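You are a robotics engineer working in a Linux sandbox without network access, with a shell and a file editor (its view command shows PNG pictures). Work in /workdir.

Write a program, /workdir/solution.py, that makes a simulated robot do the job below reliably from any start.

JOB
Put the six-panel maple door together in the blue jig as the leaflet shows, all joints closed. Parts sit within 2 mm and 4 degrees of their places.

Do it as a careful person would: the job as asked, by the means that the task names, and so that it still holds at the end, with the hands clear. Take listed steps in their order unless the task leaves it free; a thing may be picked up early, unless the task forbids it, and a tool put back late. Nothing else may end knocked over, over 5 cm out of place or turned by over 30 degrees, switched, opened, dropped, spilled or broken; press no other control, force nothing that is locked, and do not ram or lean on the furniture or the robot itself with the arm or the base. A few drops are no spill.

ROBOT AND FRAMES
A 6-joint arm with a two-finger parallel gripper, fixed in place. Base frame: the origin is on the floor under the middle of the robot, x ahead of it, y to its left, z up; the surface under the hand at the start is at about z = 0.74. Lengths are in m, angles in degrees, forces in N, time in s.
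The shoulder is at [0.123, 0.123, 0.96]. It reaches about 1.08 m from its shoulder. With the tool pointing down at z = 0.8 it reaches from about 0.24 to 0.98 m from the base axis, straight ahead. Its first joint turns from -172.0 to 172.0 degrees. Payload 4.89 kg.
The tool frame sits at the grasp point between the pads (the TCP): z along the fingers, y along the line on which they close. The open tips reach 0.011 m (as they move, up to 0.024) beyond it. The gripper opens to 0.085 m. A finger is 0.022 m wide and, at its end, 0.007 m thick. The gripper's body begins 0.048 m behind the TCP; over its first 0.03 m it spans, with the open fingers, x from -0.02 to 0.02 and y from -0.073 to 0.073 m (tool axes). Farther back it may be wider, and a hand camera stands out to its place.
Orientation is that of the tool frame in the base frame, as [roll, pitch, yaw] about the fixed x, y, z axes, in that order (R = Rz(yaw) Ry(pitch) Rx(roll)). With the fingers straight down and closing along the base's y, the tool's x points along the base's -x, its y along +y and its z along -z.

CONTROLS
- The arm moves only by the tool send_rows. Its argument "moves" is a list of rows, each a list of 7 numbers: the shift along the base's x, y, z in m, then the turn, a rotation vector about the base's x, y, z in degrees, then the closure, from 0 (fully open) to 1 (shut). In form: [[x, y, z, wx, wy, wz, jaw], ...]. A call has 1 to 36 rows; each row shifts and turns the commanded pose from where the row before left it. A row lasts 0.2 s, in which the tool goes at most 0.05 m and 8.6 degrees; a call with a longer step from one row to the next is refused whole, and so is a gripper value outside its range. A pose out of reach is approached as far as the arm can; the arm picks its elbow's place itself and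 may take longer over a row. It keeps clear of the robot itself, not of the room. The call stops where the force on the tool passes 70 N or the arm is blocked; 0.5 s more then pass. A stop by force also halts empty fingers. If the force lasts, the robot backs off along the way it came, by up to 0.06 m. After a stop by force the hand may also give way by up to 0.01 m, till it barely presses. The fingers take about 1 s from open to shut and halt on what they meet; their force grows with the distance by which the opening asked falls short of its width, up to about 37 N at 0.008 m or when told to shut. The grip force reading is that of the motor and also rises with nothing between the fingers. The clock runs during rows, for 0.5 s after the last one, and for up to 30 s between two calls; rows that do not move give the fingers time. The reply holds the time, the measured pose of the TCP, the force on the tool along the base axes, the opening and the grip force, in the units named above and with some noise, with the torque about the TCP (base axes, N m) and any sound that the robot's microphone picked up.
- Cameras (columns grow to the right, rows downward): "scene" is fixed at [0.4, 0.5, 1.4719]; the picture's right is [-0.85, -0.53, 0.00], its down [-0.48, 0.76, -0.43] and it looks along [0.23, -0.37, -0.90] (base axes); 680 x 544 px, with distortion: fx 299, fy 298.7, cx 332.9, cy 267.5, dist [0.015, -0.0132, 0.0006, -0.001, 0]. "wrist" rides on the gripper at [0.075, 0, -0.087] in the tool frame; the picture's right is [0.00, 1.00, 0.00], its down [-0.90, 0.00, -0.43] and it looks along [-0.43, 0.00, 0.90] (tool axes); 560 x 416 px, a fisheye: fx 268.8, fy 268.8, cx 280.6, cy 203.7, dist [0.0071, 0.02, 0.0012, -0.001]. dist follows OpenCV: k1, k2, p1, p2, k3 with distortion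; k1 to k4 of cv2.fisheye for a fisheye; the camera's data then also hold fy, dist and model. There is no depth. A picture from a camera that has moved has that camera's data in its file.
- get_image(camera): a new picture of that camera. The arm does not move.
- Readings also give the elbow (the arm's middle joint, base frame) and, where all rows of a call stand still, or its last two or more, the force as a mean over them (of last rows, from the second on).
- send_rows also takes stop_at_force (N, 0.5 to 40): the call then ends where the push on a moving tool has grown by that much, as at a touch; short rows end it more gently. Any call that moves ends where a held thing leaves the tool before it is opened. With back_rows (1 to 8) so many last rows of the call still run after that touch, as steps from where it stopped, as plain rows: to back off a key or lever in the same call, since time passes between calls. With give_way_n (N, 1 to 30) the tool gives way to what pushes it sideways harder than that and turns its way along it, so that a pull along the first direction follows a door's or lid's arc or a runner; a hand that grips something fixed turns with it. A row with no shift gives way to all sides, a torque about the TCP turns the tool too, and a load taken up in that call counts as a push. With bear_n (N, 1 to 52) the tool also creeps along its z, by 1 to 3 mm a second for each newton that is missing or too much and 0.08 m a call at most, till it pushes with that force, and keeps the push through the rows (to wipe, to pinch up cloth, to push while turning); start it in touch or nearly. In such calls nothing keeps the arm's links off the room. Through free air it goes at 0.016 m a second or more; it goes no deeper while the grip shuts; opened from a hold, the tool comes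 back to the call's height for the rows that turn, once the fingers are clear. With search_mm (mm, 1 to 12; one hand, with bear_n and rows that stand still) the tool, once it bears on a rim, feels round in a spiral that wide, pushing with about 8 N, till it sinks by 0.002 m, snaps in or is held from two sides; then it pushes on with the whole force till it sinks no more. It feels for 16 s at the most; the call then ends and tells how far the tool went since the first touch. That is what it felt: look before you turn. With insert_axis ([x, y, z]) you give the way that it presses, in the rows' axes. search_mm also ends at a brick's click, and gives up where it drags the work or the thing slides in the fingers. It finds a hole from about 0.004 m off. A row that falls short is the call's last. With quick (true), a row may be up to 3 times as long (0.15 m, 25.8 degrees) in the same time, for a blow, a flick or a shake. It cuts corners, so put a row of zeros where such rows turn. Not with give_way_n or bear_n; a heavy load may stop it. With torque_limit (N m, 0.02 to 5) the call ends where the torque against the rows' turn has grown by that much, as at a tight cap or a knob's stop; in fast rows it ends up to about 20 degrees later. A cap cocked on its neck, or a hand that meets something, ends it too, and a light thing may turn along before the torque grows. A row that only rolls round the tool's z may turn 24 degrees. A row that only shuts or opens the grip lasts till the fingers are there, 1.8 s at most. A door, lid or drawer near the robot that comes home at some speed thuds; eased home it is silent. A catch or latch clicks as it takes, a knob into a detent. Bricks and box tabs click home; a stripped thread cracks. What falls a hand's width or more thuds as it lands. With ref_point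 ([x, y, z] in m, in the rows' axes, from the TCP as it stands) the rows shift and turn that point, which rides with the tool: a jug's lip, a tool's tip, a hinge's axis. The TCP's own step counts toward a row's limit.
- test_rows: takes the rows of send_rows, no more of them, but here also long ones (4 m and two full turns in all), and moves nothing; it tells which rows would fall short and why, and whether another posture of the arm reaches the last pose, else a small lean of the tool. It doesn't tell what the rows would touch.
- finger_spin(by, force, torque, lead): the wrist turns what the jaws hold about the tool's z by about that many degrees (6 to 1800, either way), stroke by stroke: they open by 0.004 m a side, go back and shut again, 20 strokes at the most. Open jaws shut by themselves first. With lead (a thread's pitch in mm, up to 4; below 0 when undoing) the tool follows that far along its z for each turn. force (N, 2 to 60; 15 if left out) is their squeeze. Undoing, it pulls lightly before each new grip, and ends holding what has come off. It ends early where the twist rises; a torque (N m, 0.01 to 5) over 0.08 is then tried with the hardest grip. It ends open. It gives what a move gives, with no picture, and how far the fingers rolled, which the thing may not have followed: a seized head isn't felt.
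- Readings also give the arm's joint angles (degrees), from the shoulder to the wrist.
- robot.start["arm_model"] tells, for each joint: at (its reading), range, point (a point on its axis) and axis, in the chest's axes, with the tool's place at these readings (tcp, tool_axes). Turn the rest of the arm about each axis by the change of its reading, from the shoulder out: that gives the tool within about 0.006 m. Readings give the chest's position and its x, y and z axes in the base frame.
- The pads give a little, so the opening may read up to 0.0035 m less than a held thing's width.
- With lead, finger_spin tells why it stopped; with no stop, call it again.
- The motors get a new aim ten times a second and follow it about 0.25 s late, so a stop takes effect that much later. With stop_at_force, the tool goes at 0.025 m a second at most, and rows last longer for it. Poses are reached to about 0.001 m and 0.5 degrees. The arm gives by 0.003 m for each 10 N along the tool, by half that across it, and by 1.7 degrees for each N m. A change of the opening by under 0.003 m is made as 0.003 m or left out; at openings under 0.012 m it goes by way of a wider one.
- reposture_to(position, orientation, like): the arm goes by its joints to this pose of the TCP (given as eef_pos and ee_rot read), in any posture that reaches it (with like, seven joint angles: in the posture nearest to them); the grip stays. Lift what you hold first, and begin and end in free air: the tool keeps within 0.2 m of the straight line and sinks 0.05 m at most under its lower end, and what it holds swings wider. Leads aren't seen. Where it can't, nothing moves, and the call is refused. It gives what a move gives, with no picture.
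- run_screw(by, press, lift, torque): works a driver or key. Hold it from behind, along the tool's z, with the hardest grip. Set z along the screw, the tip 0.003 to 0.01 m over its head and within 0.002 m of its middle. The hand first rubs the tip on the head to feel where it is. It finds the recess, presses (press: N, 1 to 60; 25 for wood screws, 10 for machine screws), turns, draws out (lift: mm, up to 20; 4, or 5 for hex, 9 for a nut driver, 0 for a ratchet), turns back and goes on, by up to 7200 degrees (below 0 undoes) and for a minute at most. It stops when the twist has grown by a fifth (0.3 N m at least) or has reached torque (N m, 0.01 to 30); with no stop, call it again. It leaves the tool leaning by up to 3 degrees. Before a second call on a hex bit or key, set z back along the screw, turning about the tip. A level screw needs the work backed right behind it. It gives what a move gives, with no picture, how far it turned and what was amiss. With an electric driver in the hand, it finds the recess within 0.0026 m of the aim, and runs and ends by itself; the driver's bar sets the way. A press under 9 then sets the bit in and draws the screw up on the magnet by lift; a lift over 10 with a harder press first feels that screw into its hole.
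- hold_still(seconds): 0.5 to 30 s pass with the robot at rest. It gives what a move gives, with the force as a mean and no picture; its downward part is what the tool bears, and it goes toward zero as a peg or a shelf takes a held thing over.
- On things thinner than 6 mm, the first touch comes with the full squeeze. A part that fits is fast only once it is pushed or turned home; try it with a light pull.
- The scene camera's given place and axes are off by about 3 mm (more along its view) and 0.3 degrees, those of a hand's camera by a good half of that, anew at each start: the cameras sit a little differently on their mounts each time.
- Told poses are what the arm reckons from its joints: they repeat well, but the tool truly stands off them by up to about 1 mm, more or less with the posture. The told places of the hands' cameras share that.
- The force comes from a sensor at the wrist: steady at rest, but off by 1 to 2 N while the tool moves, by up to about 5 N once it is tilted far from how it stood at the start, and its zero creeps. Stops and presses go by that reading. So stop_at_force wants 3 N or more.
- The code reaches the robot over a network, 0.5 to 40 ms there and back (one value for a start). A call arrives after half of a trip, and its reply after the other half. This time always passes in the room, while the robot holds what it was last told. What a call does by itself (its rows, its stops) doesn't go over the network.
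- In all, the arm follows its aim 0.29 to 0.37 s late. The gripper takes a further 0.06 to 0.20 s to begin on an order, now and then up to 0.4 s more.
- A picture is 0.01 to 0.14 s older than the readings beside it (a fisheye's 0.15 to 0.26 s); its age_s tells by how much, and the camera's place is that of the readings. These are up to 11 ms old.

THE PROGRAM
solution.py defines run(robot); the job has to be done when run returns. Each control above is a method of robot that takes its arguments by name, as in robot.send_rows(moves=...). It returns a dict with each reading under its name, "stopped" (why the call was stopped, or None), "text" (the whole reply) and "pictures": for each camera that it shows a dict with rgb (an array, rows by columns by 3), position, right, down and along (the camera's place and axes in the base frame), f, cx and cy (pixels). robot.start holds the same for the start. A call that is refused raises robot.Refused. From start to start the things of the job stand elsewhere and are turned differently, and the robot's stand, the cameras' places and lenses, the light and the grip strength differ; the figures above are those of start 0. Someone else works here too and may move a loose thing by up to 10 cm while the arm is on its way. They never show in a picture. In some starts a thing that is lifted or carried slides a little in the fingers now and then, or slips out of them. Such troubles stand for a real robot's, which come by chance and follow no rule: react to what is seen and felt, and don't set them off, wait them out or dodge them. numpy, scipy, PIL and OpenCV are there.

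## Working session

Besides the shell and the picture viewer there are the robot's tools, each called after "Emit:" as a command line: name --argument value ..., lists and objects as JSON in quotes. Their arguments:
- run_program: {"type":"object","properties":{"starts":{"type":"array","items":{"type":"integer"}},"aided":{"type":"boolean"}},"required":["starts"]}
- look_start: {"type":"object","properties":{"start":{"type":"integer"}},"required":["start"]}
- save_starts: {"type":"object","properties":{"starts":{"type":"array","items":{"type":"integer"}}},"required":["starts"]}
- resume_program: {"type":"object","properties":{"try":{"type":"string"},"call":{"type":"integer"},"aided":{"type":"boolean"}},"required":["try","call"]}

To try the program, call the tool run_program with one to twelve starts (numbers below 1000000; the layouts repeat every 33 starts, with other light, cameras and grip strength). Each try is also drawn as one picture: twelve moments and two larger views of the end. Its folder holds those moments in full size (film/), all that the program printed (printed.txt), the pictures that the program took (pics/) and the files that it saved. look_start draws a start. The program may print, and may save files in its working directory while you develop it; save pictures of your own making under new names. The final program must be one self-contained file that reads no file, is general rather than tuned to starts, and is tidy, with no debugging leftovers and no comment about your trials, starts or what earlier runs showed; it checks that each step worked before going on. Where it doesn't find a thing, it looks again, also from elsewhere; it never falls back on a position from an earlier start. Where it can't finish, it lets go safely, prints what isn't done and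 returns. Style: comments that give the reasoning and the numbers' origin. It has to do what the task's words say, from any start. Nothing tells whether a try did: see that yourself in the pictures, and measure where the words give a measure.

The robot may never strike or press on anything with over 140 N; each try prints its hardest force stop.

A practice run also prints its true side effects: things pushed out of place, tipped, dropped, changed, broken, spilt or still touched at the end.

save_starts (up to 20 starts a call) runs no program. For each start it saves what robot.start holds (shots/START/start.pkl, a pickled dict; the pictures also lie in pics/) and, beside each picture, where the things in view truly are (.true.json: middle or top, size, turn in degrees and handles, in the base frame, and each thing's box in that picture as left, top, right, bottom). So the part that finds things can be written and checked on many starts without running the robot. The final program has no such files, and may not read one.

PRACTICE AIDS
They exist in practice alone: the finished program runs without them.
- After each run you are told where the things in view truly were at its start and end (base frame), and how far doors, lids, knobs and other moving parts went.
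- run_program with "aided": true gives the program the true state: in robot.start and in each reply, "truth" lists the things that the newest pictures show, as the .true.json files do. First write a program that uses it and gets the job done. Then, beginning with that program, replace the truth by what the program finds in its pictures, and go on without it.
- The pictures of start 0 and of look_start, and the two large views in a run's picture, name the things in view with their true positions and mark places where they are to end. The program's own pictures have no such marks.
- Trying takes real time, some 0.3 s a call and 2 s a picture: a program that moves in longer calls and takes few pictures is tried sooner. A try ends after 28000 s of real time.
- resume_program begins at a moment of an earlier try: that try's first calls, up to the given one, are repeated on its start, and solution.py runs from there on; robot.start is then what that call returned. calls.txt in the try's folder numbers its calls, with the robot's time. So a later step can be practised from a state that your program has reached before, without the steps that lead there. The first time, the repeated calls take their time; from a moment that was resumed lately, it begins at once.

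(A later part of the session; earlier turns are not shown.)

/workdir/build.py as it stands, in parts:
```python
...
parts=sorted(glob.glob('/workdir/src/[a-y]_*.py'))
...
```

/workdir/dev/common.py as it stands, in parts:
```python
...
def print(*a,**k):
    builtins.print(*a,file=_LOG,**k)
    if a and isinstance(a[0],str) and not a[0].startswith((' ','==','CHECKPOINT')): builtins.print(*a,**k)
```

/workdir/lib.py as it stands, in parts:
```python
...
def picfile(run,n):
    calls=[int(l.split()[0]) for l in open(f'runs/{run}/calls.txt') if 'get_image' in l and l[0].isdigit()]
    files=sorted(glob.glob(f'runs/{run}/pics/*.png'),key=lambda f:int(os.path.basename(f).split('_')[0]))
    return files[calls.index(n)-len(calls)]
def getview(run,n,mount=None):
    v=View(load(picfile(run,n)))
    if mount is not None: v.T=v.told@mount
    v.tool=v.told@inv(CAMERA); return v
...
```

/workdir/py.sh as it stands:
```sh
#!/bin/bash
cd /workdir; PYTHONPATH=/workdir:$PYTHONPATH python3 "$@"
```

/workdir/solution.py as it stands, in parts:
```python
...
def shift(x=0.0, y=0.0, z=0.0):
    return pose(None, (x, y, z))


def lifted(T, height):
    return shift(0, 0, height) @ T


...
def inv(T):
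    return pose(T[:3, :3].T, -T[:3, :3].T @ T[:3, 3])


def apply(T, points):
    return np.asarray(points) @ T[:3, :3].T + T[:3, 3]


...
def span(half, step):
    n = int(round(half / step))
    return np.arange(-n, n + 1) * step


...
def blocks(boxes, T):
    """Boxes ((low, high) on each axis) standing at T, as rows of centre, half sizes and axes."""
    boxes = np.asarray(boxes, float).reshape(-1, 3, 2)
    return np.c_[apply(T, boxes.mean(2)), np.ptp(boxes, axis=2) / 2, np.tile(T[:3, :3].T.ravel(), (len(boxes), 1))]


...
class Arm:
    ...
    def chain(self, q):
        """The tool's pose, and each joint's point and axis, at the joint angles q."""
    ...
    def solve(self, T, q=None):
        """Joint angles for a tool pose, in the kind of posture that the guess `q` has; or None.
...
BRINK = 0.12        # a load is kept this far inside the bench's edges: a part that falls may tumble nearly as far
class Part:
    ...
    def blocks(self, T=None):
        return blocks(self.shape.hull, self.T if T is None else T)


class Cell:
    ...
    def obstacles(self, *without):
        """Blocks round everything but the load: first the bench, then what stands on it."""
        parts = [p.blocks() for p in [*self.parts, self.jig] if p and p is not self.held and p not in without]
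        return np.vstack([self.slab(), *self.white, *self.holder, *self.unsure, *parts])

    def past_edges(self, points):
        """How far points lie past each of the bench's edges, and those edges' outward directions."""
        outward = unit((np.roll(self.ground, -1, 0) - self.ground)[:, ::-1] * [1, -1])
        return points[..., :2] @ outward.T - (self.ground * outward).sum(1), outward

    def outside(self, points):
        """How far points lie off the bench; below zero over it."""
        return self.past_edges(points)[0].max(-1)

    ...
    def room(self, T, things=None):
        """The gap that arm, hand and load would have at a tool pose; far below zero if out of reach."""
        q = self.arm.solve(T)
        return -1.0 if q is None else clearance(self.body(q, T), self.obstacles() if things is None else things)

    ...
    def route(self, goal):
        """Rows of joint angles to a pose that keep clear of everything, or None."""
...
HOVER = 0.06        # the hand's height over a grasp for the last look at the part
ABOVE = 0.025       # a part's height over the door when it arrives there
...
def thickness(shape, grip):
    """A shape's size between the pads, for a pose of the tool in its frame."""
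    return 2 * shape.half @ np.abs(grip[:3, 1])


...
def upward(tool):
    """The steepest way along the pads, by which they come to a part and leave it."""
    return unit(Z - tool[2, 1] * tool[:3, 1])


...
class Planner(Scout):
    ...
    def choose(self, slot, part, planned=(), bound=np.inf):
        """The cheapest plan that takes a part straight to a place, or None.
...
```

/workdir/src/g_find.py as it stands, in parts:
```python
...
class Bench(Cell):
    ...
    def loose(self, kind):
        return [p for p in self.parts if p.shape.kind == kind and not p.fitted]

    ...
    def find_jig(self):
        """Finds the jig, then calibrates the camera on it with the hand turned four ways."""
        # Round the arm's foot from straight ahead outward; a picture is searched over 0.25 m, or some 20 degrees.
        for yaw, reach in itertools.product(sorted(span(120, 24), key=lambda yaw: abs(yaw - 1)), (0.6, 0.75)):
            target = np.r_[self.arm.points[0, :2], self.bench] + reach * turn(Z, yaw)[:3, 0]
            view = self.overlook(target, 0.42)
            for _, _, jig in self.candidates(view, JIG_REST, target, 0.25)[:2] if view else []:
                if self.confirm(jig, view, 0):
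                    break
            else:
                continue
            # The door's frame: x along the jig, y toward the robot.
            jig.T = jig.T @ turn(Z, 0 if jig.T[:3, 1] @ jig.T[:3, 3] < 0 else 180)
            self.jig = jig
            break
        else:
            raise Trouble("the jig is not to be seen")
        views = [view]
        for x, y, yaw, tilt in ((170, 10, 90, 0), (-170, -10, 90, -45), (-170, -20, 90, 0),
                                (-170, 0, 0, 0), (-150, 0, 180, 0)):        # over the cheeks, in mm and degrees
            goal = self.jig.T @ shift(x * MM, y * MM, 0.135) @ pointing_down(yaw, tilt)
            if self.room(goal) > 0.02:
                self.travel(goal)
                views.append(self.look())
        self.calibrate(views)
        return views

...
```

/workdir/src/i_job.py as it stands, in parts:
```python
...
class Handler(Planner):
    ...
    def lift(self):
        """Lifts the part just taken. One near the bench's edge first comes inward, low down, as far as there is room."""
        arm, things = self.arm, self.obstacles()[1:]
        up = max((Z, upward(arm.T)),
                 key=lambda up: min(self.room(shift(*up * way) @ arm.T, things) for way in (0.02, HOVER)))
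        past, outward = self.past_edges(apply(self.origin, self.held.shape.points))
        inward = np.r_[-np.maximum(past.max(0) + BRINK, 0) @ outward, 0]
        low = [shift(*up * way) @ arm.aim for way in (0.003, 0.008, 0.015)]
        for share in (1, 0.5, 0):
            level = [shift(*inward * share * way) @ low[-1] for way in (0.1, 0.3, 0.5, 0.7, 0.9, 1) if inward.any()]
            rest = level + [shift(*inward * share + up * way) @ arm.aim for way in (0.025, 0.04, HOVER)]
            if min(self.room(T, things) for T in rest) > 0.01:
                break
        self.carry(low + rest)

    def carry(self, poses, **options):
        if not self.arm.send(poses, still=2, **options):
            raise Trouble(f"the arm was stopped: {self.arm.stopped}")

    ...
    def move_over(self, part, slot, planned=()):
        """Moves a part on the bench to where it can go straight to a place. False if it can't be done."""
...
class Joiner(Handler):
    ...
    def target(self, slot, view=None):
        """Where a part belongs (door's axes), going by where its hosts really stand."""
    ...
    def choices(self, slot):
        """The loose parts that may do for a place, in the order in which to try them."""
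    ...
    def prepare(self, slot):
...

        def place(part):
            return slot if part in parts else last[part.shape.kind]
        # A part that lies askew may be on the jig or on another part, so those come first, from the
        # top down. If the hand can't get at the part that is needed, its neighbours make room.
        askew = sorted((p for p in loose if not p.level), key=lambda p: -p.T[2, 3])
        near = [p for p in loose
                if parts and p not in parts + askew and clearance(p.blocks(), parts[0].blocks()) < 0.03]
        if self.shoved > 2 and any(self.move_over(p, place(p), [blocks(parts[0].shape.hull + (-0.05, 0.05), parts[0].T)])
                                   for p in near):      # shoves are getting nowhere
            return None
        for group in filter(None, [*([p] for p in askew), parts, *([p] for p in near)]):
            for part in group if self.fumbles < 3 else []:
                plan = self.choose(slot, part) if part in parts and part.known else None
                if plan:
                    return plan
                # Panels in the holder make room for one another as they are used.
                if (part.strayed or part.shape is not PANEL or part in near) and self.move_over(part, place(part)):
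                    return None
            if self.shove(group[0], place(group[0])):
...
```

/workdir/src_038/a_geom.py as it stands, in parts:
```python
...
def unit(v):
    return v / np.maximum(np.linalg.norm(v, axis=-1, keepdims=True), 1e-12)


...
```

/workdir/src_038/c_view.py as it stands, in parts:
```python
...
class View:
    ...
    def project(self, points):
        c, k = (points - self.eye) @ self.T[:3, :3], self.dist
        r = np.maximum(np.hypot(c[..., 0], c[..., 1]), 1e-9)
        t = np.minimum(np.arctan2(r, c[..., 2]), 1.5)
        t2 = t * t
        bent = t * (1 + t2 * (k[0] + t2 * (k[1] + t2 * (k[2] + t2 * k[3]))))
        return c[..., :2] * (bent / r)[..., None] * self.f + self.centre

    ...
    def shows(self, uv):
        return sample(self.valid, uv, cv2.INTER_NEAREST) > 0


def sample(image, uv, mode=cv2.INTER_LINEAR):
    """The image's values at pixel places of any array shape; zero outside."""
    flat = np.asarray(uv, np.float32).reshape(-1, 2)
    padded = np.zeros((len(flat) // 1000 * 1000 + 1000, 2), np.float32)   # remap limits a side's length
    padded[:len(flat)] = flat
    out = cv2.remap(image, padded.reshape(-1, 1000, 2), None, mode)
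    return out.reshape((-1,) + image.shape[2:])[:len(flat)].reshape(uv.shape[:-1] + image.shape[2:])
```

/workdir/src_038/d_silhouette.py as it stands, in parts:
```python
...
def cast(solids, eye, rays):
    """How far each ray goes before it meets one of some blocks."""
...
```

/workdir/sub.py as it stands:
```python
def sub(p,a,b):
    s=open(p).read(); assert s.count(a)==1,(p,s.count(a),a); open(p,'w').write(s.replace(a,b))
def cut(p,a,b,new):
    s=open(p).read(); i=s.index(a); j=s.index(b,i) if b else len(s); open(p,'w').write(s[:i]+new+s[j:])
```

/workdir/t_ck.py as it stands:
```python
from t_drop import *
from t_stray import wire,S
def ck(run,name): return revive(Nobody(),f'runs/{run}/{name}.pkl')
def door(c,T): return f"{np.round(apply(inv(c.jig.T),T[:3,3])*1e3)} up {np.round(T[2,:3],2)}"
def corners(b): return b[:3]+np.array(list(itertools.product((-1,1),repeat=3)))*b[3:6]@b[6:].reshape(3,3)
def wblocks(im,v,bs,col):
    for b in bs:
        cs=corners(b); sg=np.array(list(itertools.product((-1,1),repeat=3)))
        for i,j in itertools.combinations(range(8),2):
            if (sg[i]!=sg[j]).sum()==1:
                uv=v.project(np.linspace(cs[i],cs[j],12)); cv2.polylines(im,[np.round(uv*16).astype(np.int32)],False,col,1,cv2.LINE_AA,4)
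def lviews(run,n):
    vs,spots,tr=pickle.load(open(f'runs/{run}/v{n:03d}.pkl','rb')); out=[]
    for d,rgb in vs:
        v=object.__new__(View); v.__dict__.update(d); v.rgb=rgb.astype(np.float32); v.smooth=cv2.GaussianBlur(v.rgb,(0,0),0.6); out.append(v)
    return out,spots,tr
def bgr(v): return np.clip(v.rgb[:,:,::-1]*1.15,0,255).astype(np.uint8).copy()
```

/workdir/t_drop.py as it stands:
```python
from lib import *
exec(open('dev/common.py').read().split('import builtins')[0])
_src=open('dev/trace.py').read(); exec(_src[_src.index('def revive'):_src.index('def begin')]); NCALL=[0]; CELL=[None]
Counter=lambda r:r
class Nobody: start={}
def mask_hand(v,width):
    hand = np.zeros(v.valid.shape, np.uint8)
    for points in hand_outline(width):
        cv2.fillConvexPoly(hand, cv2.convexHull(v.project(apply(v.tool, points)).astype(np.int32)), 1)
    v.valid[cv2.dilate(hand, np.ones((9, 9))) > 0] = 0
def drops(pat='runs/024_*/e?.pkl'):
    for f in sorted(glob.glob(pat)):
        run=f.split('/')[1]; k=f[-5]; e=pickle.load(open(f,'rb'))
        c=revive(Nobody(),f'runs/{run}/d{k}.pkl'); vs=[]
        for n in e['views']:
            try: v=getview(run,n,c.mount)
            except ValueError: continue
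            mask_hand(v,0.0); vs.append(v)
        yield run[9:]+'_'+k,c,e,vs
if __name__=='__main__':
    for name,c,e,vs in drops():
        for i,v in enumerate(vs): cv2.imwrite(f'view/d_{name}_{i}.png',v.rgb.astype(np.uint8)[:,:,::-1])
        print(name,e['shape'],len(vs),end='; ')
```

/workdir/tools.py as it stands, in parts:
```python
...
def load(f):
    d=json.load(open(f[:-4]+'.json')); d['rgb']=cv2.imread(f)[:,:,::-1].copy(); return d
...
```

```bash
cd /workdir && cat > /tmp/p4.py <<'EOF'
from sub import *
p='src/i_job.py'
cut(p,'''        """Lifts the part just taken. One near''','''    def carry(self''','''        """Lifts the part just taken. One near the bench's edge first comes inward, low down, if there is room."""
        arm, things = self.arm, self.obstacles()[1:]
        up = max((Z, upward(arm.T)),
                 key=lambda up: min(self.room(shift(*up * way) @ arm.T, things) for way in (0.02, HOVER)))
        past, outward = self.past_edges(apply(self.origin, self.held.shape.points))
        inward = np.r_[-np.maximum(past.max(0) + BRINK, 0) @ outward, 0]
        for across in (inward, inward / 2, np.zeros(3)):
            ways = [up * 0.015 + across * share for share in (0.1, 0.3, 0.5, 0.7, 0.9, 1) if across.any()]
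            ways += [up * height + across for height in (0.025, 0.04, HOVER)]
            if min(self.room(shift(*way) @ arm.aim, things) for way in ways) > 0.01:
                break
        self.carry([shift(*way) @ arm.aim for way in [up * 0.003, up * 0.008, up * 0.015, *ways]])

''')
sub(p,'''        if self.shoved > 2 and any(self.move_over(p, place(p), [blocks(parts[0].shape.hull + (-0.05, 0.05), parts[0].T)])
                                   for p in near):      # shoves are getting nowhere
            return None
''','''        for part in near if self.shoved > 2 else []:        # shoves are getting nowhere: it needs 50 mm all round
            if self.move_over(part, place(part), [blocks(parts[0].shape.hull + (-0.05, 0.05), parts[0].T)]):
                return None
''')
sub('src/g_find.py','span(120, 24)','span(96, 24)')
EOF
cat sub.py; ./py.sh /tmp/p4.py && python3 build.py && awk 'length>120{print FILENAME": "FNR": "$0}' solution.py; sed -n '/def lift(self)/,/def check_hold/p' solution.py
cat > t_lift.py <<'EOF'
from t_ck import *
class Stop(Exception): pass
for run in sorted(glob.glob('runs/037_*')):
  for k in (0,4,10,13,14):
    try: c=ck(run[5:],f'c{k}')
    except FileNotFoundError: continue
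    slot=sum(c.steps,[])[k]; arm=c.arm
    if not all(p.known for p in c.loose(slot.shape.kind)): continue
    part=c.choices(slot)[0]; plan=c.choose(slot,part)
    if not plan: continue
    arm.T=arm.aim=part.T@plan.grip; arm.q=arm.solve(arm.T); arm.width=thickness(part.shape,plan.grip)
    c.held,c.hold,c.origin=part,inv(plan.grip),part.T
    out=[]; c.carry=lambda poses: out.extend(poses); c.lift()
    arm.T=arm.aim=out[-1]; arm.q=arm.solve(arm.T)
    aside=shift(0,0.022+part.shape.half[1] if part.shape.kind in('panel','muntin') else 0,0)
    rows=c.route(lifted(c.target(slot)@aside@plan.attitude,slot.catches[0]+ABOVE)@inv(c.hold))
    P=np.array([apply(inv(c.jig.T),(arm.chain(q)[0]@c.hold)[:3,3]) for q in rows])*1e3
    f=lambda T:np.round(apply(inv(c.jig.T),T[:3,3])*1e3).astype(int)
    print(run[14:],k,f(part.T),'->',f(out[-1]@c.hold),'rows',len(rows),'max y',P[P[:,1].argmax()].round(),'max z',P[:,2].max().round(),'edge',round(-c.outside(c.jig.T[:3,3])*1e3))
EOF
./py.sh t_lift.py
```

```text
def sub(p,a,b):
    s=open(p).read(); assert s.count(a)==1,(p,s.count(a),a); open(p,'w').write(s.replace(a,b))
def cut(p,a,b,new):
    s=open(p).read(); i=s.index(a); j=s.index(b,i) if b else len(s); open(p,'w').write(s[:i]+new+s[j:])
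2265 lines
    def lift(self):
        """Lifts the part just taken. One near the bench's edge first comes inward, low down, if there is room."""
        arm, things = self.arm, self.obstacles()[1:]
        up = max((Z, upward(arm.T)),
                 key=lambda up: min(self.room(shift(*up * way) @ arm.T, things) for way in (0.02, HOVER)))
        past, outward = self.past_edges(apply(self.origin, self.held.shape.points))
        inward = np.r_[-np.maximum(past.max(0) + BRINK, 0) @ outward, 0]
        for across in (inward, inward / 2, np.zeros(3)):
            ways = [up * 0.015 + across * share for share in (0.1, 0.3, 0.5, 0.7, 0.9, 1) if across.any()]
            ways += [up * height + across for height in (0.025, 0.04, HOVER)]
            if min(self.room(shift(*way) @ arm.aim, things) for way in ways) > 0.01:
                break
        self.carry([shift(*way) @ arm.aim for way in [up * 0.003, up * 0.008, up * 0.015, *ways]])

    def carry(self, poses, **options):
        if not self.arm.send(poses, still=2, **options):
            raise Trouble(f"the arm was stopped: {self.arm.stopped}")

    def check_hold(self):
264 0 [40 91 22] -> [40 91 82] rows 7 max y [40. 91. 82.] max z 135.0 edge 280
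264 4 [410 232   9] -> [410 182  69] rows 30 max y [410. 182.  69.] max z 286.0 edge 280
264 10 [-495  151   15] -> [-495  151   75] rows 28 max y [-495.  151.  100.] max z 331.0 edge 280
264 13 [-365  206   50] -> [-365  206  110] rows 24 max y [-365.  206.  110.] max z 358.0 edge 280
264 14 [ 44 220  22] -> [ 44 141  82] rows 17 max y [ 44. 141.  82.] max z 389.0 edge 280
265 0 [ -5 134  23] -> [ -5 130  83] rows 8 max y [ -5. 130.  83.] max z 135.0 edge 280
265 4 [445 204  10] -> [445 166  70] rows 27 max y [445. 166.  70.] max z 236.0 edge 280
265 10 [-530  140   15] -> [-499  125   75] rows 28 max y [-499.  125.  125.] max z 331.0 edge 280
265 13 [-350  214   50] -> [-350  214  110] rows 23 max y [-350.  214.  110.] max z 358.0 edge 280
265 14 [-10 234  23] -> [-10 140  83] rows 17 max y [-10. 140.  83.] max z 389.0 edge 280
266 0 [-59 137  23] -> [-59 137  83] rows 9 max y [-59. 137.  83.] max z 135.0 edge 275
266 10 [-544  165   16] -> [-497  121   76] rows 28 max y [-497.  121.  101.] max z 331.0 edge 275
266 13 [-369  225   50] -> [-368  225  110] rows 24 max y [-368.  225.  110.] max z 358.0 edge 275
266 14 [-20 230  23] -> [-20 129  83] rows 14 max y [-20. 129.  83.] max z 339.0 edge 275
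267 0 [-11 120  23] -> [-11 120  83] rows 8 max y [-11. 120.  83.] max z 135.0 edge 275
267 10 [-536  206   15] -> [-507  110   75] rows 31 max y [-507.  110.  100.] max z 381.0 edge 275
267 13 [-327  181   50] -> [-327  181  110] rows 22 max y [-327.  181.  110.] max z 358.0 edge 275
267 14 [ 53 185  23] -> [ 53 114  83] rows 15 max y [ 53. 114.  83.] max z 339.0 edge 275
269 10 [-496  176   15] -> [-492  140   75] rows 30 max y [-492.  140.  245.] max z 281.0 edge 280
269 13 [-363  226   49] -> [-363  226  109] rows 24 max y [-363.  226.  109.] max z 358.0 edge 280
269 14 [-12 202  22] -> [-12 119  82] rows 14 max y [-12. 119.  82.] max z 338.0 edge 280
270 0 [ 48 115  22] -> [ 48 115  82] rows 8 max y [ 48. 115.  82.] max z 135.0 edge 280
270 4 [412 216   9] -> [412 135  69] rows 28 max y [412. 135.  69.] max z 236.0 edge 280
270 10 [-197 -199   15] -> [-197 -199   75] rows 23 max y [145.  32. 281.] max z 381.0 edge 280
270 13 [-311  173   50] -> [-311  173  110] rows 22 max y [-311.  173.  110.] max z 358.0 edge 280
270 14 [ 19 245  23] -> [ 19 142  82] rows 17 max y [ 19. 142.  82.] max z 389.0 edge 280
271 0 [-15 143  22] -> [-15 130  82] rows 8 max y [-15. 130.  82.] max z 135.0 edge 275
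271 4 [441 222  10] -> [441 173  70] rows 27 max y [441. 173.  70.] max z 236.0 edge 275
271 10 [-564  -95   15] -> [-534  -95   75] rows 36 max y [144.  32. 451.] max z 451.0 edge 275
271 13 [-417  151   49] -> [-417  151  109] rows 25 max y [-417.  151.  109.] max z 358.0 edge 275
271 14 [ -1 217  22] -> [ -1 123  82] rows 14 max y [ -1. 123.  82.] max z 339.0 edge 275
274 0 [-23  94  22] -> [-23  94  82] rows 7 max y [-23.  94.  82.] max z 135.0 edge 417
274 4 [379 215   9] -> [379 215  69] rows 27 max y [379. 215.  69.] max z 236.0 edge 417
274 10 [-561  159   15] -> [-557  142   75] rows 30 max y [-557.  142.  125.] max z 331.0 edge 417
274 13 [-400  196   50] -> [-400  196  110] rows 25 max y [-400.  196.  110.] max z 358.0 edge 417
275 0 [-12 108  23] -> [-12 108  83] rows 8 max y [-12. 108.  83.] max z 135.0 edge 280
275 4 [421 225   9] -> [421 180  69] rows 28 max y [421. 180.  69.] max z 236.0 edge 280
275 10 [-605   81   16] -> [-532   81   76] rows 29 max y [102. 121. 331.] max z 331.0 edge 280
275 13 [-425  218   50] -> [-424  218  110] rows 26 max y [-424.  218.  110.] max z 358.0 edge 280
275 14 [-16 205  23] -> [-16 121  83] rows 14 max y [-16. 121.  83.] max z 339.0 edge 280
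276 0 [ -1 120  22] -> [ -1 120  82] rows 8 max y [ -1. 120.  82.] max z 135.0 edge 278
276 4 [402 204   9] -> [402 168  69] rows 28 max y [402. 168.  69.] max z 236.0 edge 278
276 10 [-504  -48   15] -> [-504  -48   75] rows 35 max y [145.  33. 451.] max z 451.0 edge 278
276 13 [-323  230   50] -> [-323  230  110] rows 23 max y [-323.  230.  110.] max z 358.0 edge 278
276 14 [ -3 204  22] -> [ -2 131  82] rows 17 max y [ -2. 131.  82.] max z 389.0 edge 278
278 0 [-11 111  23] -> [-11 111  83] rows 8 max y [-11. 111.  83.] max z 135.0 edge 278
278 4 [430 198   9] -> [431 166  69] rows 27 max y [431. 166.  69.] max z 236.0 edge 278
278 10 [-587   63   15] -> [-509   64   75] rows 29 max y [106. 123. 331.] max z 331.0 edge 278
278 13 [-371  209   50] -> [-371  209  110] rows 24 max y [-371.  209.  110.] max z 358.0 edge 278
278 14 [ 23 205  23] -> [ 23 110  83] rows 14 max y [ 23. 110.  83.] max z 339.0 edge 278
279 0 [  2 120  23] -> [  2 120  83] rows 8 max y [  2. 120.  83.] max z 135.0 edge 275
279 4 [408 206   9] -> [408 166  69] rows 28 max y [408. 166.  69.] max z 236.0 edge 275
279 10 [-552  198   15] -> [-502  115   75] rows 30 max y [-502.  115.  100.] max z 381.0 edge 275
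279 13 [-369  246   50] -> [-369  246  110] rows 24 max y [-369.  246.  110.] max z 358.0 edge 275
279 14 [-16 192  23] -> [-16 139  83] rows 17 max y [-16. 139.  83.] max z 389.0 edge 275
```

```bash
cd /workdir && cat t_fence3.py | head -40; cat > /tmp/q.py <<'EOF'
from t_ck import *
for f in sorted(glob.glob('runs/03[3-7]_*/c0.pkl')):
    c=ck(f[5:-7],'c0'); g=apply(inv(c.jig.T),np.c_[c.ground,np.zeros(4)])[:,:2]*1e3
    e=np.array([g[:,0].min(),g[:,0].max(),g[:,1].min(),g[:,1].max()])
    if np.abs(e-[-670,670,-440,277]).max()>25: print(f,e.round(),len(c.white))
print(len(glob.glob('runs/03[3-7]_*/c0.pkl')))
EOF
./py.sh /tmp/q.py; ls runs/037_start274/pics/*.png | wc -l; ls runs/037_start274/pics | head -30 | tr '\n' ' '
```

```text
from t_fence import *
tiles=[]
for run,c,vs in surveys():
    c.white=[]; c.fence(vs); D=inv(c.jig.T); s=[]
    for k in c.white:
        cs=apply(D,corners(k[0]))
        s.append(('board',np.round(cs[[2,6],:2]*1e3).astype(int).tolist()) if k[0,3]>0.08 else ('can',np.round(apply(D,k[0,:3])[:2]*1e3).astype(int).tolist()))
    print(run,s,'gap',round(1e3*clearance(np.vstack(c.white),np.vstack([p.blocks() for p in c.parts]),0.2)))
    if run in ('023_start10','025_start69','025_start76','024_start49','025_start80','025_start68'):
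        im=bgr(vs[5]); wblocks(im,vs[5],np.vstack(c.white),(0,0,255)); tiles.append(im)
cv2.imwrite('view/a.png',np.vstack([np.hstack(tiles[:3]),np.hstack(tiles[3:])]))
runs/034_start171/c0.pkl [-695.  670. -446.  279.] 2
runs/034_start180/c0.pkl [-703.  673. -442.  281.] 2
runs/034_start183/c0.pkl [-680.  210. -440.  275.] 2
runs/035_start208/c0.pkl [-796. 1086. -627.  629.] 2
runs/036_start241/c0.pkl [-796. 1087. -627.  629.] 2
runs/037_start264/c0.pkl [-695.  670. -440.  280.] 2
runs/037_start270/c0.pkl [-696.  669. -445.  280.] 2
runs/037_start274/c0.pkl [-796. 1082. -608.  629.] 2
60
863
000_scene.json 000_scene.png 000_wrist.json 000_wrist.png 002_wrist.json 002_wrist.png 005_wrist.json 005_wrist.png 007_wrist.json 007_wrist.png 010_wrist.json 010_wrist.png 014_wrist.json 014_wrist.png 019_wrist.json 019_wrist.png 022_wrist.json 022_wrist.png 025_wrist.json 025_wrist.png 028_wrist.json 028_wrist.png 030_wrist.json 030_wrist.png 033_wrist.json 033_wrist.png 035_wrist.json 035_wrist.png 038_wrist.json 038_wrist.png 
```

```bash
cd /workdir && wc -l src/*.py && cat src/g_find.py
```

```text
   118 src/a_geom.py
   149 src/b_shape.py
    57 src/c_view.py
   174 src/d_fit.py
    96 src/d_silhouette.py
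   181 src/e_arm.py
   175 src/f_cell.py
   254 src/g_find.py
   174 src/g_strays.py
   367 src/h_plan.py
   520 src/i_job.py
  2265 total


# ---------------------------------------------------------------- finding things

class Rest:
    """A way in which a shape stands, and the level rectangle that then shows from above (mm)."""

    def __init__(self, shape, attitude, top, length, width, least):
        self.shape, self.attitude, self.least = shape, attitude, least
        self.top, self.length, self.width = top * MM, length * MM, width * MM
        self.middle = 0.0 if shape is JIG else self.top - np.abs(attitude[2, :3]) @ shape.half


UPRIGHT, ON_SIDE = np.eye(4), turn(X, 90)
RAIL_FLAT = turn(Z, 90) @ ON_SIDE
JIG_REST = Rest(JIG, UPRIGHT, 11.1, 549.4, 89, 25)
IN_HOLDER = Rest(PANEL, UPRIGHT, 91.4, 118.6, 5.7, 36)
RESTS = [Rest(STILE, turn(X, 180), 45, 480, 19, 22), Rest(MIDDLE_RAIL, RAIL_FLAT, 19, 160, 45, 20), IN_HOLDER,
         Rest(MUNTIN, UPRIGHT, 30, 99.2, 19, 15)]
NEEDED = {"stile": 2, "rail": 4, "muntin": 3, "panel": 6}


def facing(target, distance, slant, yaw):
    """The tool pose whose camera sees a point `slant` degrees off the vertical, from the side `yaw`.

    The point then lies 10 degrees off the fingers' direction, amid the picture's unhidden part.
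    """
    T = pointing_down(yaw, 10 - slant)
    eye = target - distance * (T @ turn(Y, -10))[:3, 2]
    return shift(*(eye - T[:3, :3] @ CAMERA[:3, 3])) @ T


def is_grooved(view, part, face, others):
    """Whether a narrow face has a groove, or None if the picture doesn't settle it."""
    half = part.shape.half
    line = face * half + np.linspace(-0.65, 0.65, 21)[:, None] * half * (half == half.max())
    # The middle and the two lips; seen from the side, a groove is darkest just under its upper lip.
    across = np.array([-5.2, 0, 5.2, -7.5, 7.5]) + 0.6 * part.T[2, 1]
    points = apply(part.T, line[:, None] + across[:, None] * MM * Y)
    uv = view.project(points)
    good = view.shows(uv).all(1) & (unit(view.eye - points[:, 1]) @ (part.T[:3, :3] @ face) > 0.5)
    for shape, T in others:
        good &= ~shape.hides(T, view.eye, points.reshape(-1, 3)).reshape(points.shape[:2]).any(1)
    if good.sum() < 7 or np.median(np.linalg.norm(uv[good, 0] - uv[good, 2], axis=1)) < 7:     # pixels
        return None
    light = sample(view.smooth, uv[good]).sum(-1) + 1
    # A plain face is evenly shaded; a groove is a fifth darker than its lips or more.
    ratio = np.median(2 * light[:, 1] / (light[:, 0] + light[:, 2]))
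    return None if 0.85 < ratio < 0.92 else bool(ratio < 0.9)


class Bench(Cell):
    """Finds the jig, and the parts as they are laid out."""

    def loose(self, kind):
        return [p for p in self.parts if p.shape.kind == kind and not p.fitted]

    def missing(self):
        return [kind for kind, count in NEEDED.items() if sum(p.shape.kind == kind for p in self.parts) < count]

    def forget(self, part):
        """Takes a part off the list; the search for it will begin where it was."""
        self.parts.remove(part)
        self.lost = part

    def look_at(self, target, choices):
        """A picture of a point from the first of some (distance, slant, yaw) that the arm can take."""
        for choice in choices:
            goal = facing(target, *choice)
            if self.room(goal) > 0.012 and self.route(goal) is not None:
                self.travel(goal)
                return self.look()
        return None

    def overlook(self, target, distance=0.38):
        """A picture of the bench round a point, from as steeply above as the arm reaches."""
        toward = heading(self.arm.points[0] - target)
        front = heading(self.jig.T[:3, 1]) if self.jig else toward
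        return self.look_at(target, [(distance + more, slant, yaw) for more in (0, 0.1)
                                     for slant in (12, 22, 32, 42, 50) for yaw in (front, toward)])

    def rest_fit(self, part, view, slack=0.0):
        """Fits a resting part, which stays level. It may be up to `slack` from where it is thought to be."""
        T, others = part.T, self.others(part)
        up = np.abs(T[2, :3]) > 0.7
        if slack:
            ranges = {axis: span(slack, 1.5 * MM) for axis in np.flatnonzero(~up)}
            ranges[3 + up.argmax()] = span(slack, 1.5 * MM) / part.shape.half.max()
            T = best_shift(view, part.shape, T, ranges, others)
        prior = np.r_[np.where(up, 0.5, 5) * MM, np.where(up, 3, 0.05) * DEG]
        fit = Fit([view], part.shape, T, prior, others, reach=4.0)
        twist = numbers(fit.T @ inv(T))[5] / DEG
        fit.T = pose((turn(Z, twist) @ T)[:3, :3], (*fit.T[:2, 3], T[2, 3]))
        return fit

    def confirm(self, part, view, slack=6 * MM):
        """Whether a picture shows a resting part about where it is thought to be (None: unclear). Refines its pose."""
        if part.level:
            fit = self.rest_fit(part, view)
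            if fit.support < 0.85 and slack:
                fit = max(fit, self.rest_fit(part, view, slack), key=lambda f: f.support * f.count)
            # Less proof is needed for a part that is known already: a short edge may be hard to see.
            there = fit.support > 0.6 or (part in self.parts and fit.support > 0.4 and fit.score > 0.55)
        else:
            fit = Fit([view], part.shape, part.T, spread(0.4, 0.4, 0.4, 0.4, 0.4, 0.4), self.others(part), sides=True)
            there = fit.score > 0.35
        if there and fit.count > 20:
            part.T = fit.T
            return True
        return None if fit.score > 0.4 else False

    def candidates(self, view, rest, near, radius):
        """Parts that a picture may show in one way of standing, with their scores."""
        found = find_rectangles(view, self.bench + rest.top, rest.length, rest.width, rest.shape.colour,
                                near, radius, rest.least)
        return [(score, view, Part(rest.shape, T @ shift(0, 0, rest.middle - rest.top) @ rest.attitude))
                for score, T in found[:8]]

    def note_holder(self, panel):
        """Marks a panel's share of the holder, which is 90 mm wide and 24 high."""
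        upright = shift(*panel.T[:3, 3]) @ turn(Z, heading(panel.T[:3, 0]))
        self.holder.append(blocks([(-0.046, 0.046), (-0.021, 0.021), (-0.05, -0.025)], upright))

    def detect(self, views):
        """Adds the missing parts that the pictures show."""
        for rest in RESTS:
            if rest.shape.kind not in self.missing():
                continue
            found = [c for view in views for c in self.candidates(view, rest, view.middle(self.bench), 0.3)]
            for _, view, part in sorted(found, key=lambda c: -c[0]):
                taken = np.vstack([p.blocks() for p in [*self.parts, self.jig]])
                if rest.shape.kind not in self.missing() or clearance(part.blocks(), taken) < -2 * MM:
                    continue
                # One rim of a grooved face and the lit side below it can pass for the whole face.
                if self.confirm(part, view, 14 * MM) and clearance(part.blocks(), taken) > -2 * MM:
                    self.parts.append(part)
                    self.note_grooves(part, views)
                    if rest is IN_HOLDER:
                        self.note_holder(part)

    def note_grooves(self, part, views):
        """Reads the narrow faces of a stile or rail; once its grooves are clear, turns the model to suit."""
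        if part.known:
            return
        faces, grooved = (Z, -Z) if part.shape is STILE else (X, -X), part.grooved
        for view, index in itertools.product(views, (0, 1)):
            if grooved[index] is None:
                grooved[index] = is_grooved(view, part, faces[index], self.others(part))
        settled = [p.shape for p in self.parts if p.known]
        one_groove = part.shape is STILE or False in grooved or settled.count(MIDDLE_RAIL) == 2
        if one_groove and grooved != [None, None]:
            part.known = True
            if grooved[0] is False or (grooved[0] is None and grooved[1]):
                part.T = part.T @ turn(X if part.shape is STILE else Z, 180)
            if part.shape is MIDDLE_RAIL:
                part.shape = END_RAIL
        elif part.shape is MIDDLE_RAIL and (grooved == [True, True] or settled.count(END_RAIL) == 2):
            part.known = True

    def identify(self, kind):
        """Looks at the narrow faces of stiles or rails until it is clear where their grooves are."""
        # The outer rails and the faces toward the robot come first: that is the least way to go.
        parts = self.loose(kind)
        parts.sort(key=lambda p, all_parts=tuple(parts): -sum(apart(p.T, other.T)[0] for other in all_parts))
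        for slant, side, part in itertools.product((50, 42), (1, -1), parts):
            self.note_grooves(part, [])
            normal = part.T[:3, 2 if kind == "stile" else 0]
            sign = side * np.sign(normal @ (self.arm.points[0] - part.T[:3, 3]))
            level = abs(normal[2]) > 0.5
            if part.known or (not level and part.grooved[int(sign < 0)] is not None):
                continue
            view = self.overlook(part.T[:3, 3], 0.25) if level else self.look_at(
                part.T[:3, 3], [(0.2, slant - less, heading(sign * normal) + swerve)
                                for swerve in (0, 25, -25, 45, -45) for less in (0, 12)])
            if view:
                if not self.confirm(part, view):
                    self.forget(part)
                    raise Trouble(f"a {kind} is not where it was")
                self.note_grooves(part, [view])
        for part in parts:
            self.note_grooves(part, [])

    def find_jig(self):
        """Finds the jig, then calibrates the camera on it with the hand turned four ways."""
        # Round the arm's foot from straight ahead outward; a picture is searched over 0.25 m, or some 20 degrees.
        for yaw, reach in itertools.product(sorted(span(96, 24), key=lambda yaw: abs(yaw - 1)), (0.6, 0.75)):
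            target = np.r_[self.arm.points[0, :2], self.bench] + reach * turn(Z, yaw)[:3, 0]
            view = self.overlook(target, 0.42)
            for _, _, jig in self.candidates(view, JIG_REST, target, 0.25)[:2] if view else []:
                if self.confirm(jig, view, 0):
                    break
            else:
                continue
            # The door's frame: x along the jig, y toward the robot.
            jig.T = jig.T @ turn(Z, 0 if jig.T[:3, 1] @ jig.T[:3, 3] < 0 else 180)
            self.jig = jig
            break
        else:
            raise Trouble("the jig is not to be seen")
        views = [view]
        for x, y, yaw, tilt in ((170, 10, 90, 0), (-170, -10, 90, -45), (-170, -20, 90, 0),
                                (-170, 0, 0, 0), (-150, 0, 180, 0)):        # over the cheeks, in mm and degrees
            goal = self.jig.T @ shift(x * MM, y * MM, 0.135) @ pointing_down(yaw, tilt)
            if self.room(goal) > 0.02:
                self.travel(goal)
                views.append(self.look())
        self.calibrate(views)
        return views

    def tour(self, stray=0.0):
        """Pictures of the whole bench, which reaches 0.7 m to each side of the jig and 0.4 m behind it.

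        The places may `stray` by chance, so that a second tour doesn't miss what the first one did.
        """
        for place in ((-0.45, 0.13), (-0.45, -0.12), (-0.1, -0.18), (0.0, 0.16), (0.43, 0.14), (0.4, -0.06)):
            view = self.overlook(apply(self.jig.T, (*place + self.rng.uniform(-stray, stray, 2), 0)))
            if view:
                yield view

    def fence(self, views):
        """Marks the bench's edges and, as room to keep off, the white things on it: the leaflet's board and a can."""
        grid = np.dstack(np.meshgrid(span(0.9, 0.005), span(0.6, 0.005), 0.0))
        points, blues, covered = apply(self.jig.T, grid), [], False
        for view in views:
            uv, rays = view.project(points), unit(points - view.eye)
            shown = view.shows(uv) & (rays[..., 2] < -0.45)
            wood = np.isfinite(cast([p.blocks() for p in self.parts], view.eye, rays))      # white, too, in a glare
            blues.append(np.ma.masked_where(~shown | wood, np.log(sample(view.smooth, uv) + 2) @ [-1, 0, 1]))
            covered |= shown & wood
        blue = np.ma.median(np.ma.stack(blues), 0)
        blue = (blue - np.ma.median(blue[np.linalg.norm(grid, axis=2) < 0.3])).filled(np.where(covered, 0, np.inf))

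        def patches(mask, finest, gap):
            mask = cv2.morphologyEx(mask.astype(np.uint8), cv2.MORPH_OPEN, np.ones((finest, finest)))
            count, labels = cv2.connectedComponents(cv2.morphologyEx(mask, cv2.MORPH_CLOSE, np.ones((gap, gap))))
            return [grid[labels == i, :2].astype(np.float32) for i in range(1, count)]
        # In the logarithm of blue over red, maple is 0.1 above the bench, grey or white 0.35 and the blue things 0.7.
        # What stands on the bench, or a glare, may cut its brown into several patches.
        brown = np.vstack([patch for patch in patches(blue < 0.2, 9, 1) if len(patch) > 1000])
        corners = cv2.convexHull(cv2.boxPoints(cv2.minAreaRect(brown)))[:, 0]
        self.ground = apply(self.jig.T, np.c_[corners, np.zeros(4)])[:, :2]
        behind = (grid[..., 1] < -0.06) & (self.outside(points) < -0.015)
        for blob in patches((np.abs(blue - 0.4) < 0.18) & behind, 3, 7):
            if len(blob) > 1000:
                # The board stands on the longest edge that faces the robot. It leans back, and is 0.3 m high.
                corners = cv2.approxPolyDP(cv2.convexHull(blob), 0.008, True)[:, 0]
                a, b = max(zip(np.roll(corners, -1, 0), corners), key=lambda ends: (ends[1] - ends[0])[0])
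                T = shift(*a) @ turn(Z, heading(b - a))
                x, y = ((blob - a) @ T[:2, :2]).T
                ends = x[y > -0.035].min() - 0.025, x[y > -0.035].max() + 0.025
                self.white.append(blocks([ends, (-0.2, 0.008), (0, 0.32)], self.jig.T @ T @ turn(X, 25)))
            elif len(blob) > 100:
                x, y = blob[blob[:, 1] > blob[:, 1].max() - 0.012].mean(0)      # the can's foot
                self.white.append(blocks([(x - 0.075, x + 0.075), (y - 0.125, y + 0.035), (0, 0.14)], self.jig.T))
```

```bash
cd /workdir && cat t_fence.py t_fence3.py lib.py /tmp/q.py
```

```text
from t_ck import *
def surveys():
    for f in sorted(glob.glob('runs/02[1-9]_*/c0.pkl')+glob.glob('runs/03?_*/c0.pkl')):
        run=f.split('/')[1]; n,_=pickle.load(open(f,'rb')); c=ck(run,'c0')
        calls=[int(l.split()[0]) for l in open(f'runs/{run}/calls.txt') if 'get_image' in l and l[0].isdigit()]
        vs=[]
        for k in [k for k in calls if k<=n]:
            if 'scene' in picfile(run,k): continue
            v=getview(run,k,c.mount); mask_hand(v,0.0853); vs.append(v)
        yield run,c,vs[-6:]
if __name__=='__main__':
  tiles=[]
  for run,c,vs in surveys():
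    w=getattr(c,'white',None) or [k for k in c.keep_off if k[0,5]>0.06 and k[0,3]>0.05]
    # colours: bench median, rail top, board
    cols=[]
    for p in c.parts:
        if p.shape.kind=='rail':
            for v in vs:
                uv=v.project(p.T[:3,3]+[0,0,0.0095])[None]
                if v.shows(uv)[0]: cols.append(sample(v.smooth,uv)[0])
    r=np.array(cols); bench=np.median(vs[3].smooth[vs[3].valid>0],0)
    print(run,[np.round(k[0,:2]*1e3).astype(int).tolist() for k in w if k[0,3]<0.08],len(w),'jig',np.round(c.jig.T[:2,3]*1e3),'rail b/r',np.round((r[:,2]/r[:,0]).max(),2),'bench b/r',np.round(bench[2]/bench[0],2))
from t_fence import *
tiles=[]
for run,c,vs in surveys():
    c.white=[]; c.fence(vs); D=inv(c.jig.T); s=[]
    for k in c.white:
        cs=apply(D,corners(k[0]))
        s.append(('board',np.round(cs[[2,6],:2]*1e3).astype(int).tolist()) if k[0,3]>0.08 else ('can',np.round(apply(D,k[0,:3])[:2]*1e3).astype(int).tolist()))
    print(run,s,'gap',round(1e3*clearance(np.vstack(c.white),np.vstack([p.blocks() for p in c.parts]),0.2)))
    if run in ('023_start10','025_start69','025_start76','024_start49','025_start80','025_start68'):
        im=bgr(vs[5]); wblocks(im,vs[5],np.vstack(c.white),(0,0,255)); tiles.append(im)
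cv2.imwrite('view/a.png',np.vstack([np.hstack(tiles[:3]),np.hstack(tiles[3:])]))
import glob,sys,json,os,time,pickle
exec(''.join(open(p).read() for p in sorted(glob.glob('/workdir/src/[a-y]_*.py'))))
from tools import load
np.set_printoptions(precision=3,suppress=True,linewidth=160)
class Fake:
    def __init__(s,n=0): s.start=pickle.load(open(f'/workdir/shots/{n}/start.pkl','rb'))
import re
def picfile(run,n):
    calls=[int(l.split()[0]) for l in open(f'runs/{run}/calls.txt') if 'get_image' in l and l[0].isdigit()]
    files=sorted(glob.glob(f'runs/{run}/pics/*.png'),key=lambda f:int(os.path.basename(f).split('_')[0]))
    return files[calls.index(n)-len(calls)]
def getview(run,n,mount=None):
    v=View(load(picfile(run,n)))
    if mount is not None: v.T=v.told@mount
    v.tool=v.told@inv(CAMERA); return v
def truth(run,n):
    for l in open(f'runs/{run}/trace.txt'):
        if f'[{n}] TRUTH' in l: return json.loads(l.split('TRUTH')[1])
def mount(run):
    l=[l for l in open(f'runs/{run}/trace.txt') if 'mount' in l][0]
    v=[float(x) for x in re.findall(r'-?\d+\.\d*',l.split('mount')[1])][:6]
    return motion(np.r_[np.array(v[:3])*MM,np.array(v[3:])*DEG])
from t_ck import *
for f in sorted(glob.glob('runs/03[3-7]_*/c0.pkl')):
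    c=ck(f[5:-7],'c0'); g=apply(inv(c.jig.T),np.c_[c.ground,np.zeros(4)])[:,:2]*1e3
    e=np.array([g[:,0].min(),g[:,0].max(),g[:,1].min(),g[:,1].max()])
    if np.abs(e-[-670,670,-440,277]).max()>25: print(f,e.round(),len(c.white))
print(len(glob.glob('runs/03[3-7]_*/c0.pkl')))
```

```bash
cd /workdir && cat > t_fence4.py <<'EOF'
from t_fence import *
def survey(run):
    n,_=pickle.load(open(f'runs/{run}/c0.pkl','rb')); c=ck(run,'c0')
    calls=[int(l.split()[0]) for l in open(f'runs/{run}/calls.txt') if 'get_image' in l and l[0].isdigit()]
    vs=[]
    for k in [k for k in calls if k<=n]:
        if 'scene' in picfile(run,k): continue
        v=getview(run,k,c.mount); mask_hand(v,0.0853); vs.append(v)
    return c,vs
def bluemap(c,views):
    grid = np.dstack(np.meshgrid(span(0.9, 0.005), span(0.6, 0.005), 0.0))
    points, blues, covered, cols = apply(c.jig.T, grid), [], False, []
    for view in views:
        uv, rays = view.project(points), unit(points - view.eye)
        shown = view.shows(uv) & (rays[..., 2] < -0.45)
        wood = np.isfinite(cast([p.blocks() for p in c.parts], view.eye, rays))
        s=sample(view.smooth, uv)
        blues.append(np.ma.masked_where(~shown | wood, np.log(s + 2) @ [-1, 0, 1]))
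        cols.append(np.ma.masked_where(np.repeat((~shown)[...,None],3,2),s))
        covered |= shown & wood
    blue = np.ma.median(np.ma.stack(blues), 0)
    blue = (blue - np.ma.median(blue[np.linalg.norm(grid, axis=2) < 0.3])).filled(np.where(covered, 0, np.inf))
    return blue,np.ma.median(np.ma.stack(cols),0).filled(0)
if __name__=='__main__':
    rows=[]
    for run in sys.argv[1:]:
        c,vs=survey(run); b,col=bluemap(c,vs[-6:])
        g=np.clip((np.nan_to_num(b,posinf=1)+0.2)*255,0,255).astype(np.uint8)
        rows.append(np.hstack([col[...,::-1].astype(np.uint8),cv2.applyColorMap(g,cv2.COLORMAP_JET),np.dstack([(b<0.2)*255]*3).astype(np.uint8)]))
    cv2.imwrite('view/a.png',np.vstack(rows))
EOF
./py.sh t_fence4.py 037_start274 036_start241 035_start208 034_start183; grep -n "ground\|def outside\|def fence\|fence(" src/*.py
```

```text
src/d_fit.py:19:        if sides:       # an upright face shows its edge only against the background
src/d_silhouette.py:62:        """For many poses of a shape: the stray wood that it covers, less the bare background (solid angle)."""
src/f_cell.py:32:        self.ground = None                      # the bench's corners, counter-clockwise
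src/f_cell.py:64:        outward = unit((np.roll(self.ground, -1, 0) - self.ground)[:, ::-1] * [1, -1])
src/f_cell.py:65:        return points[..., :2] @ outward.T - (self.ground * outward).sum(1), outward
src/f_cell.py:67:    def outside(self, points):
src/g_find.py:220:    def fence(self, views):
src/g_find.py:241:        self.ground = apply(self.jig.T, np.c_[corners, np.zeros(4)])[:, :2]
src/g_strays.py:11:        self.fence(views)
```

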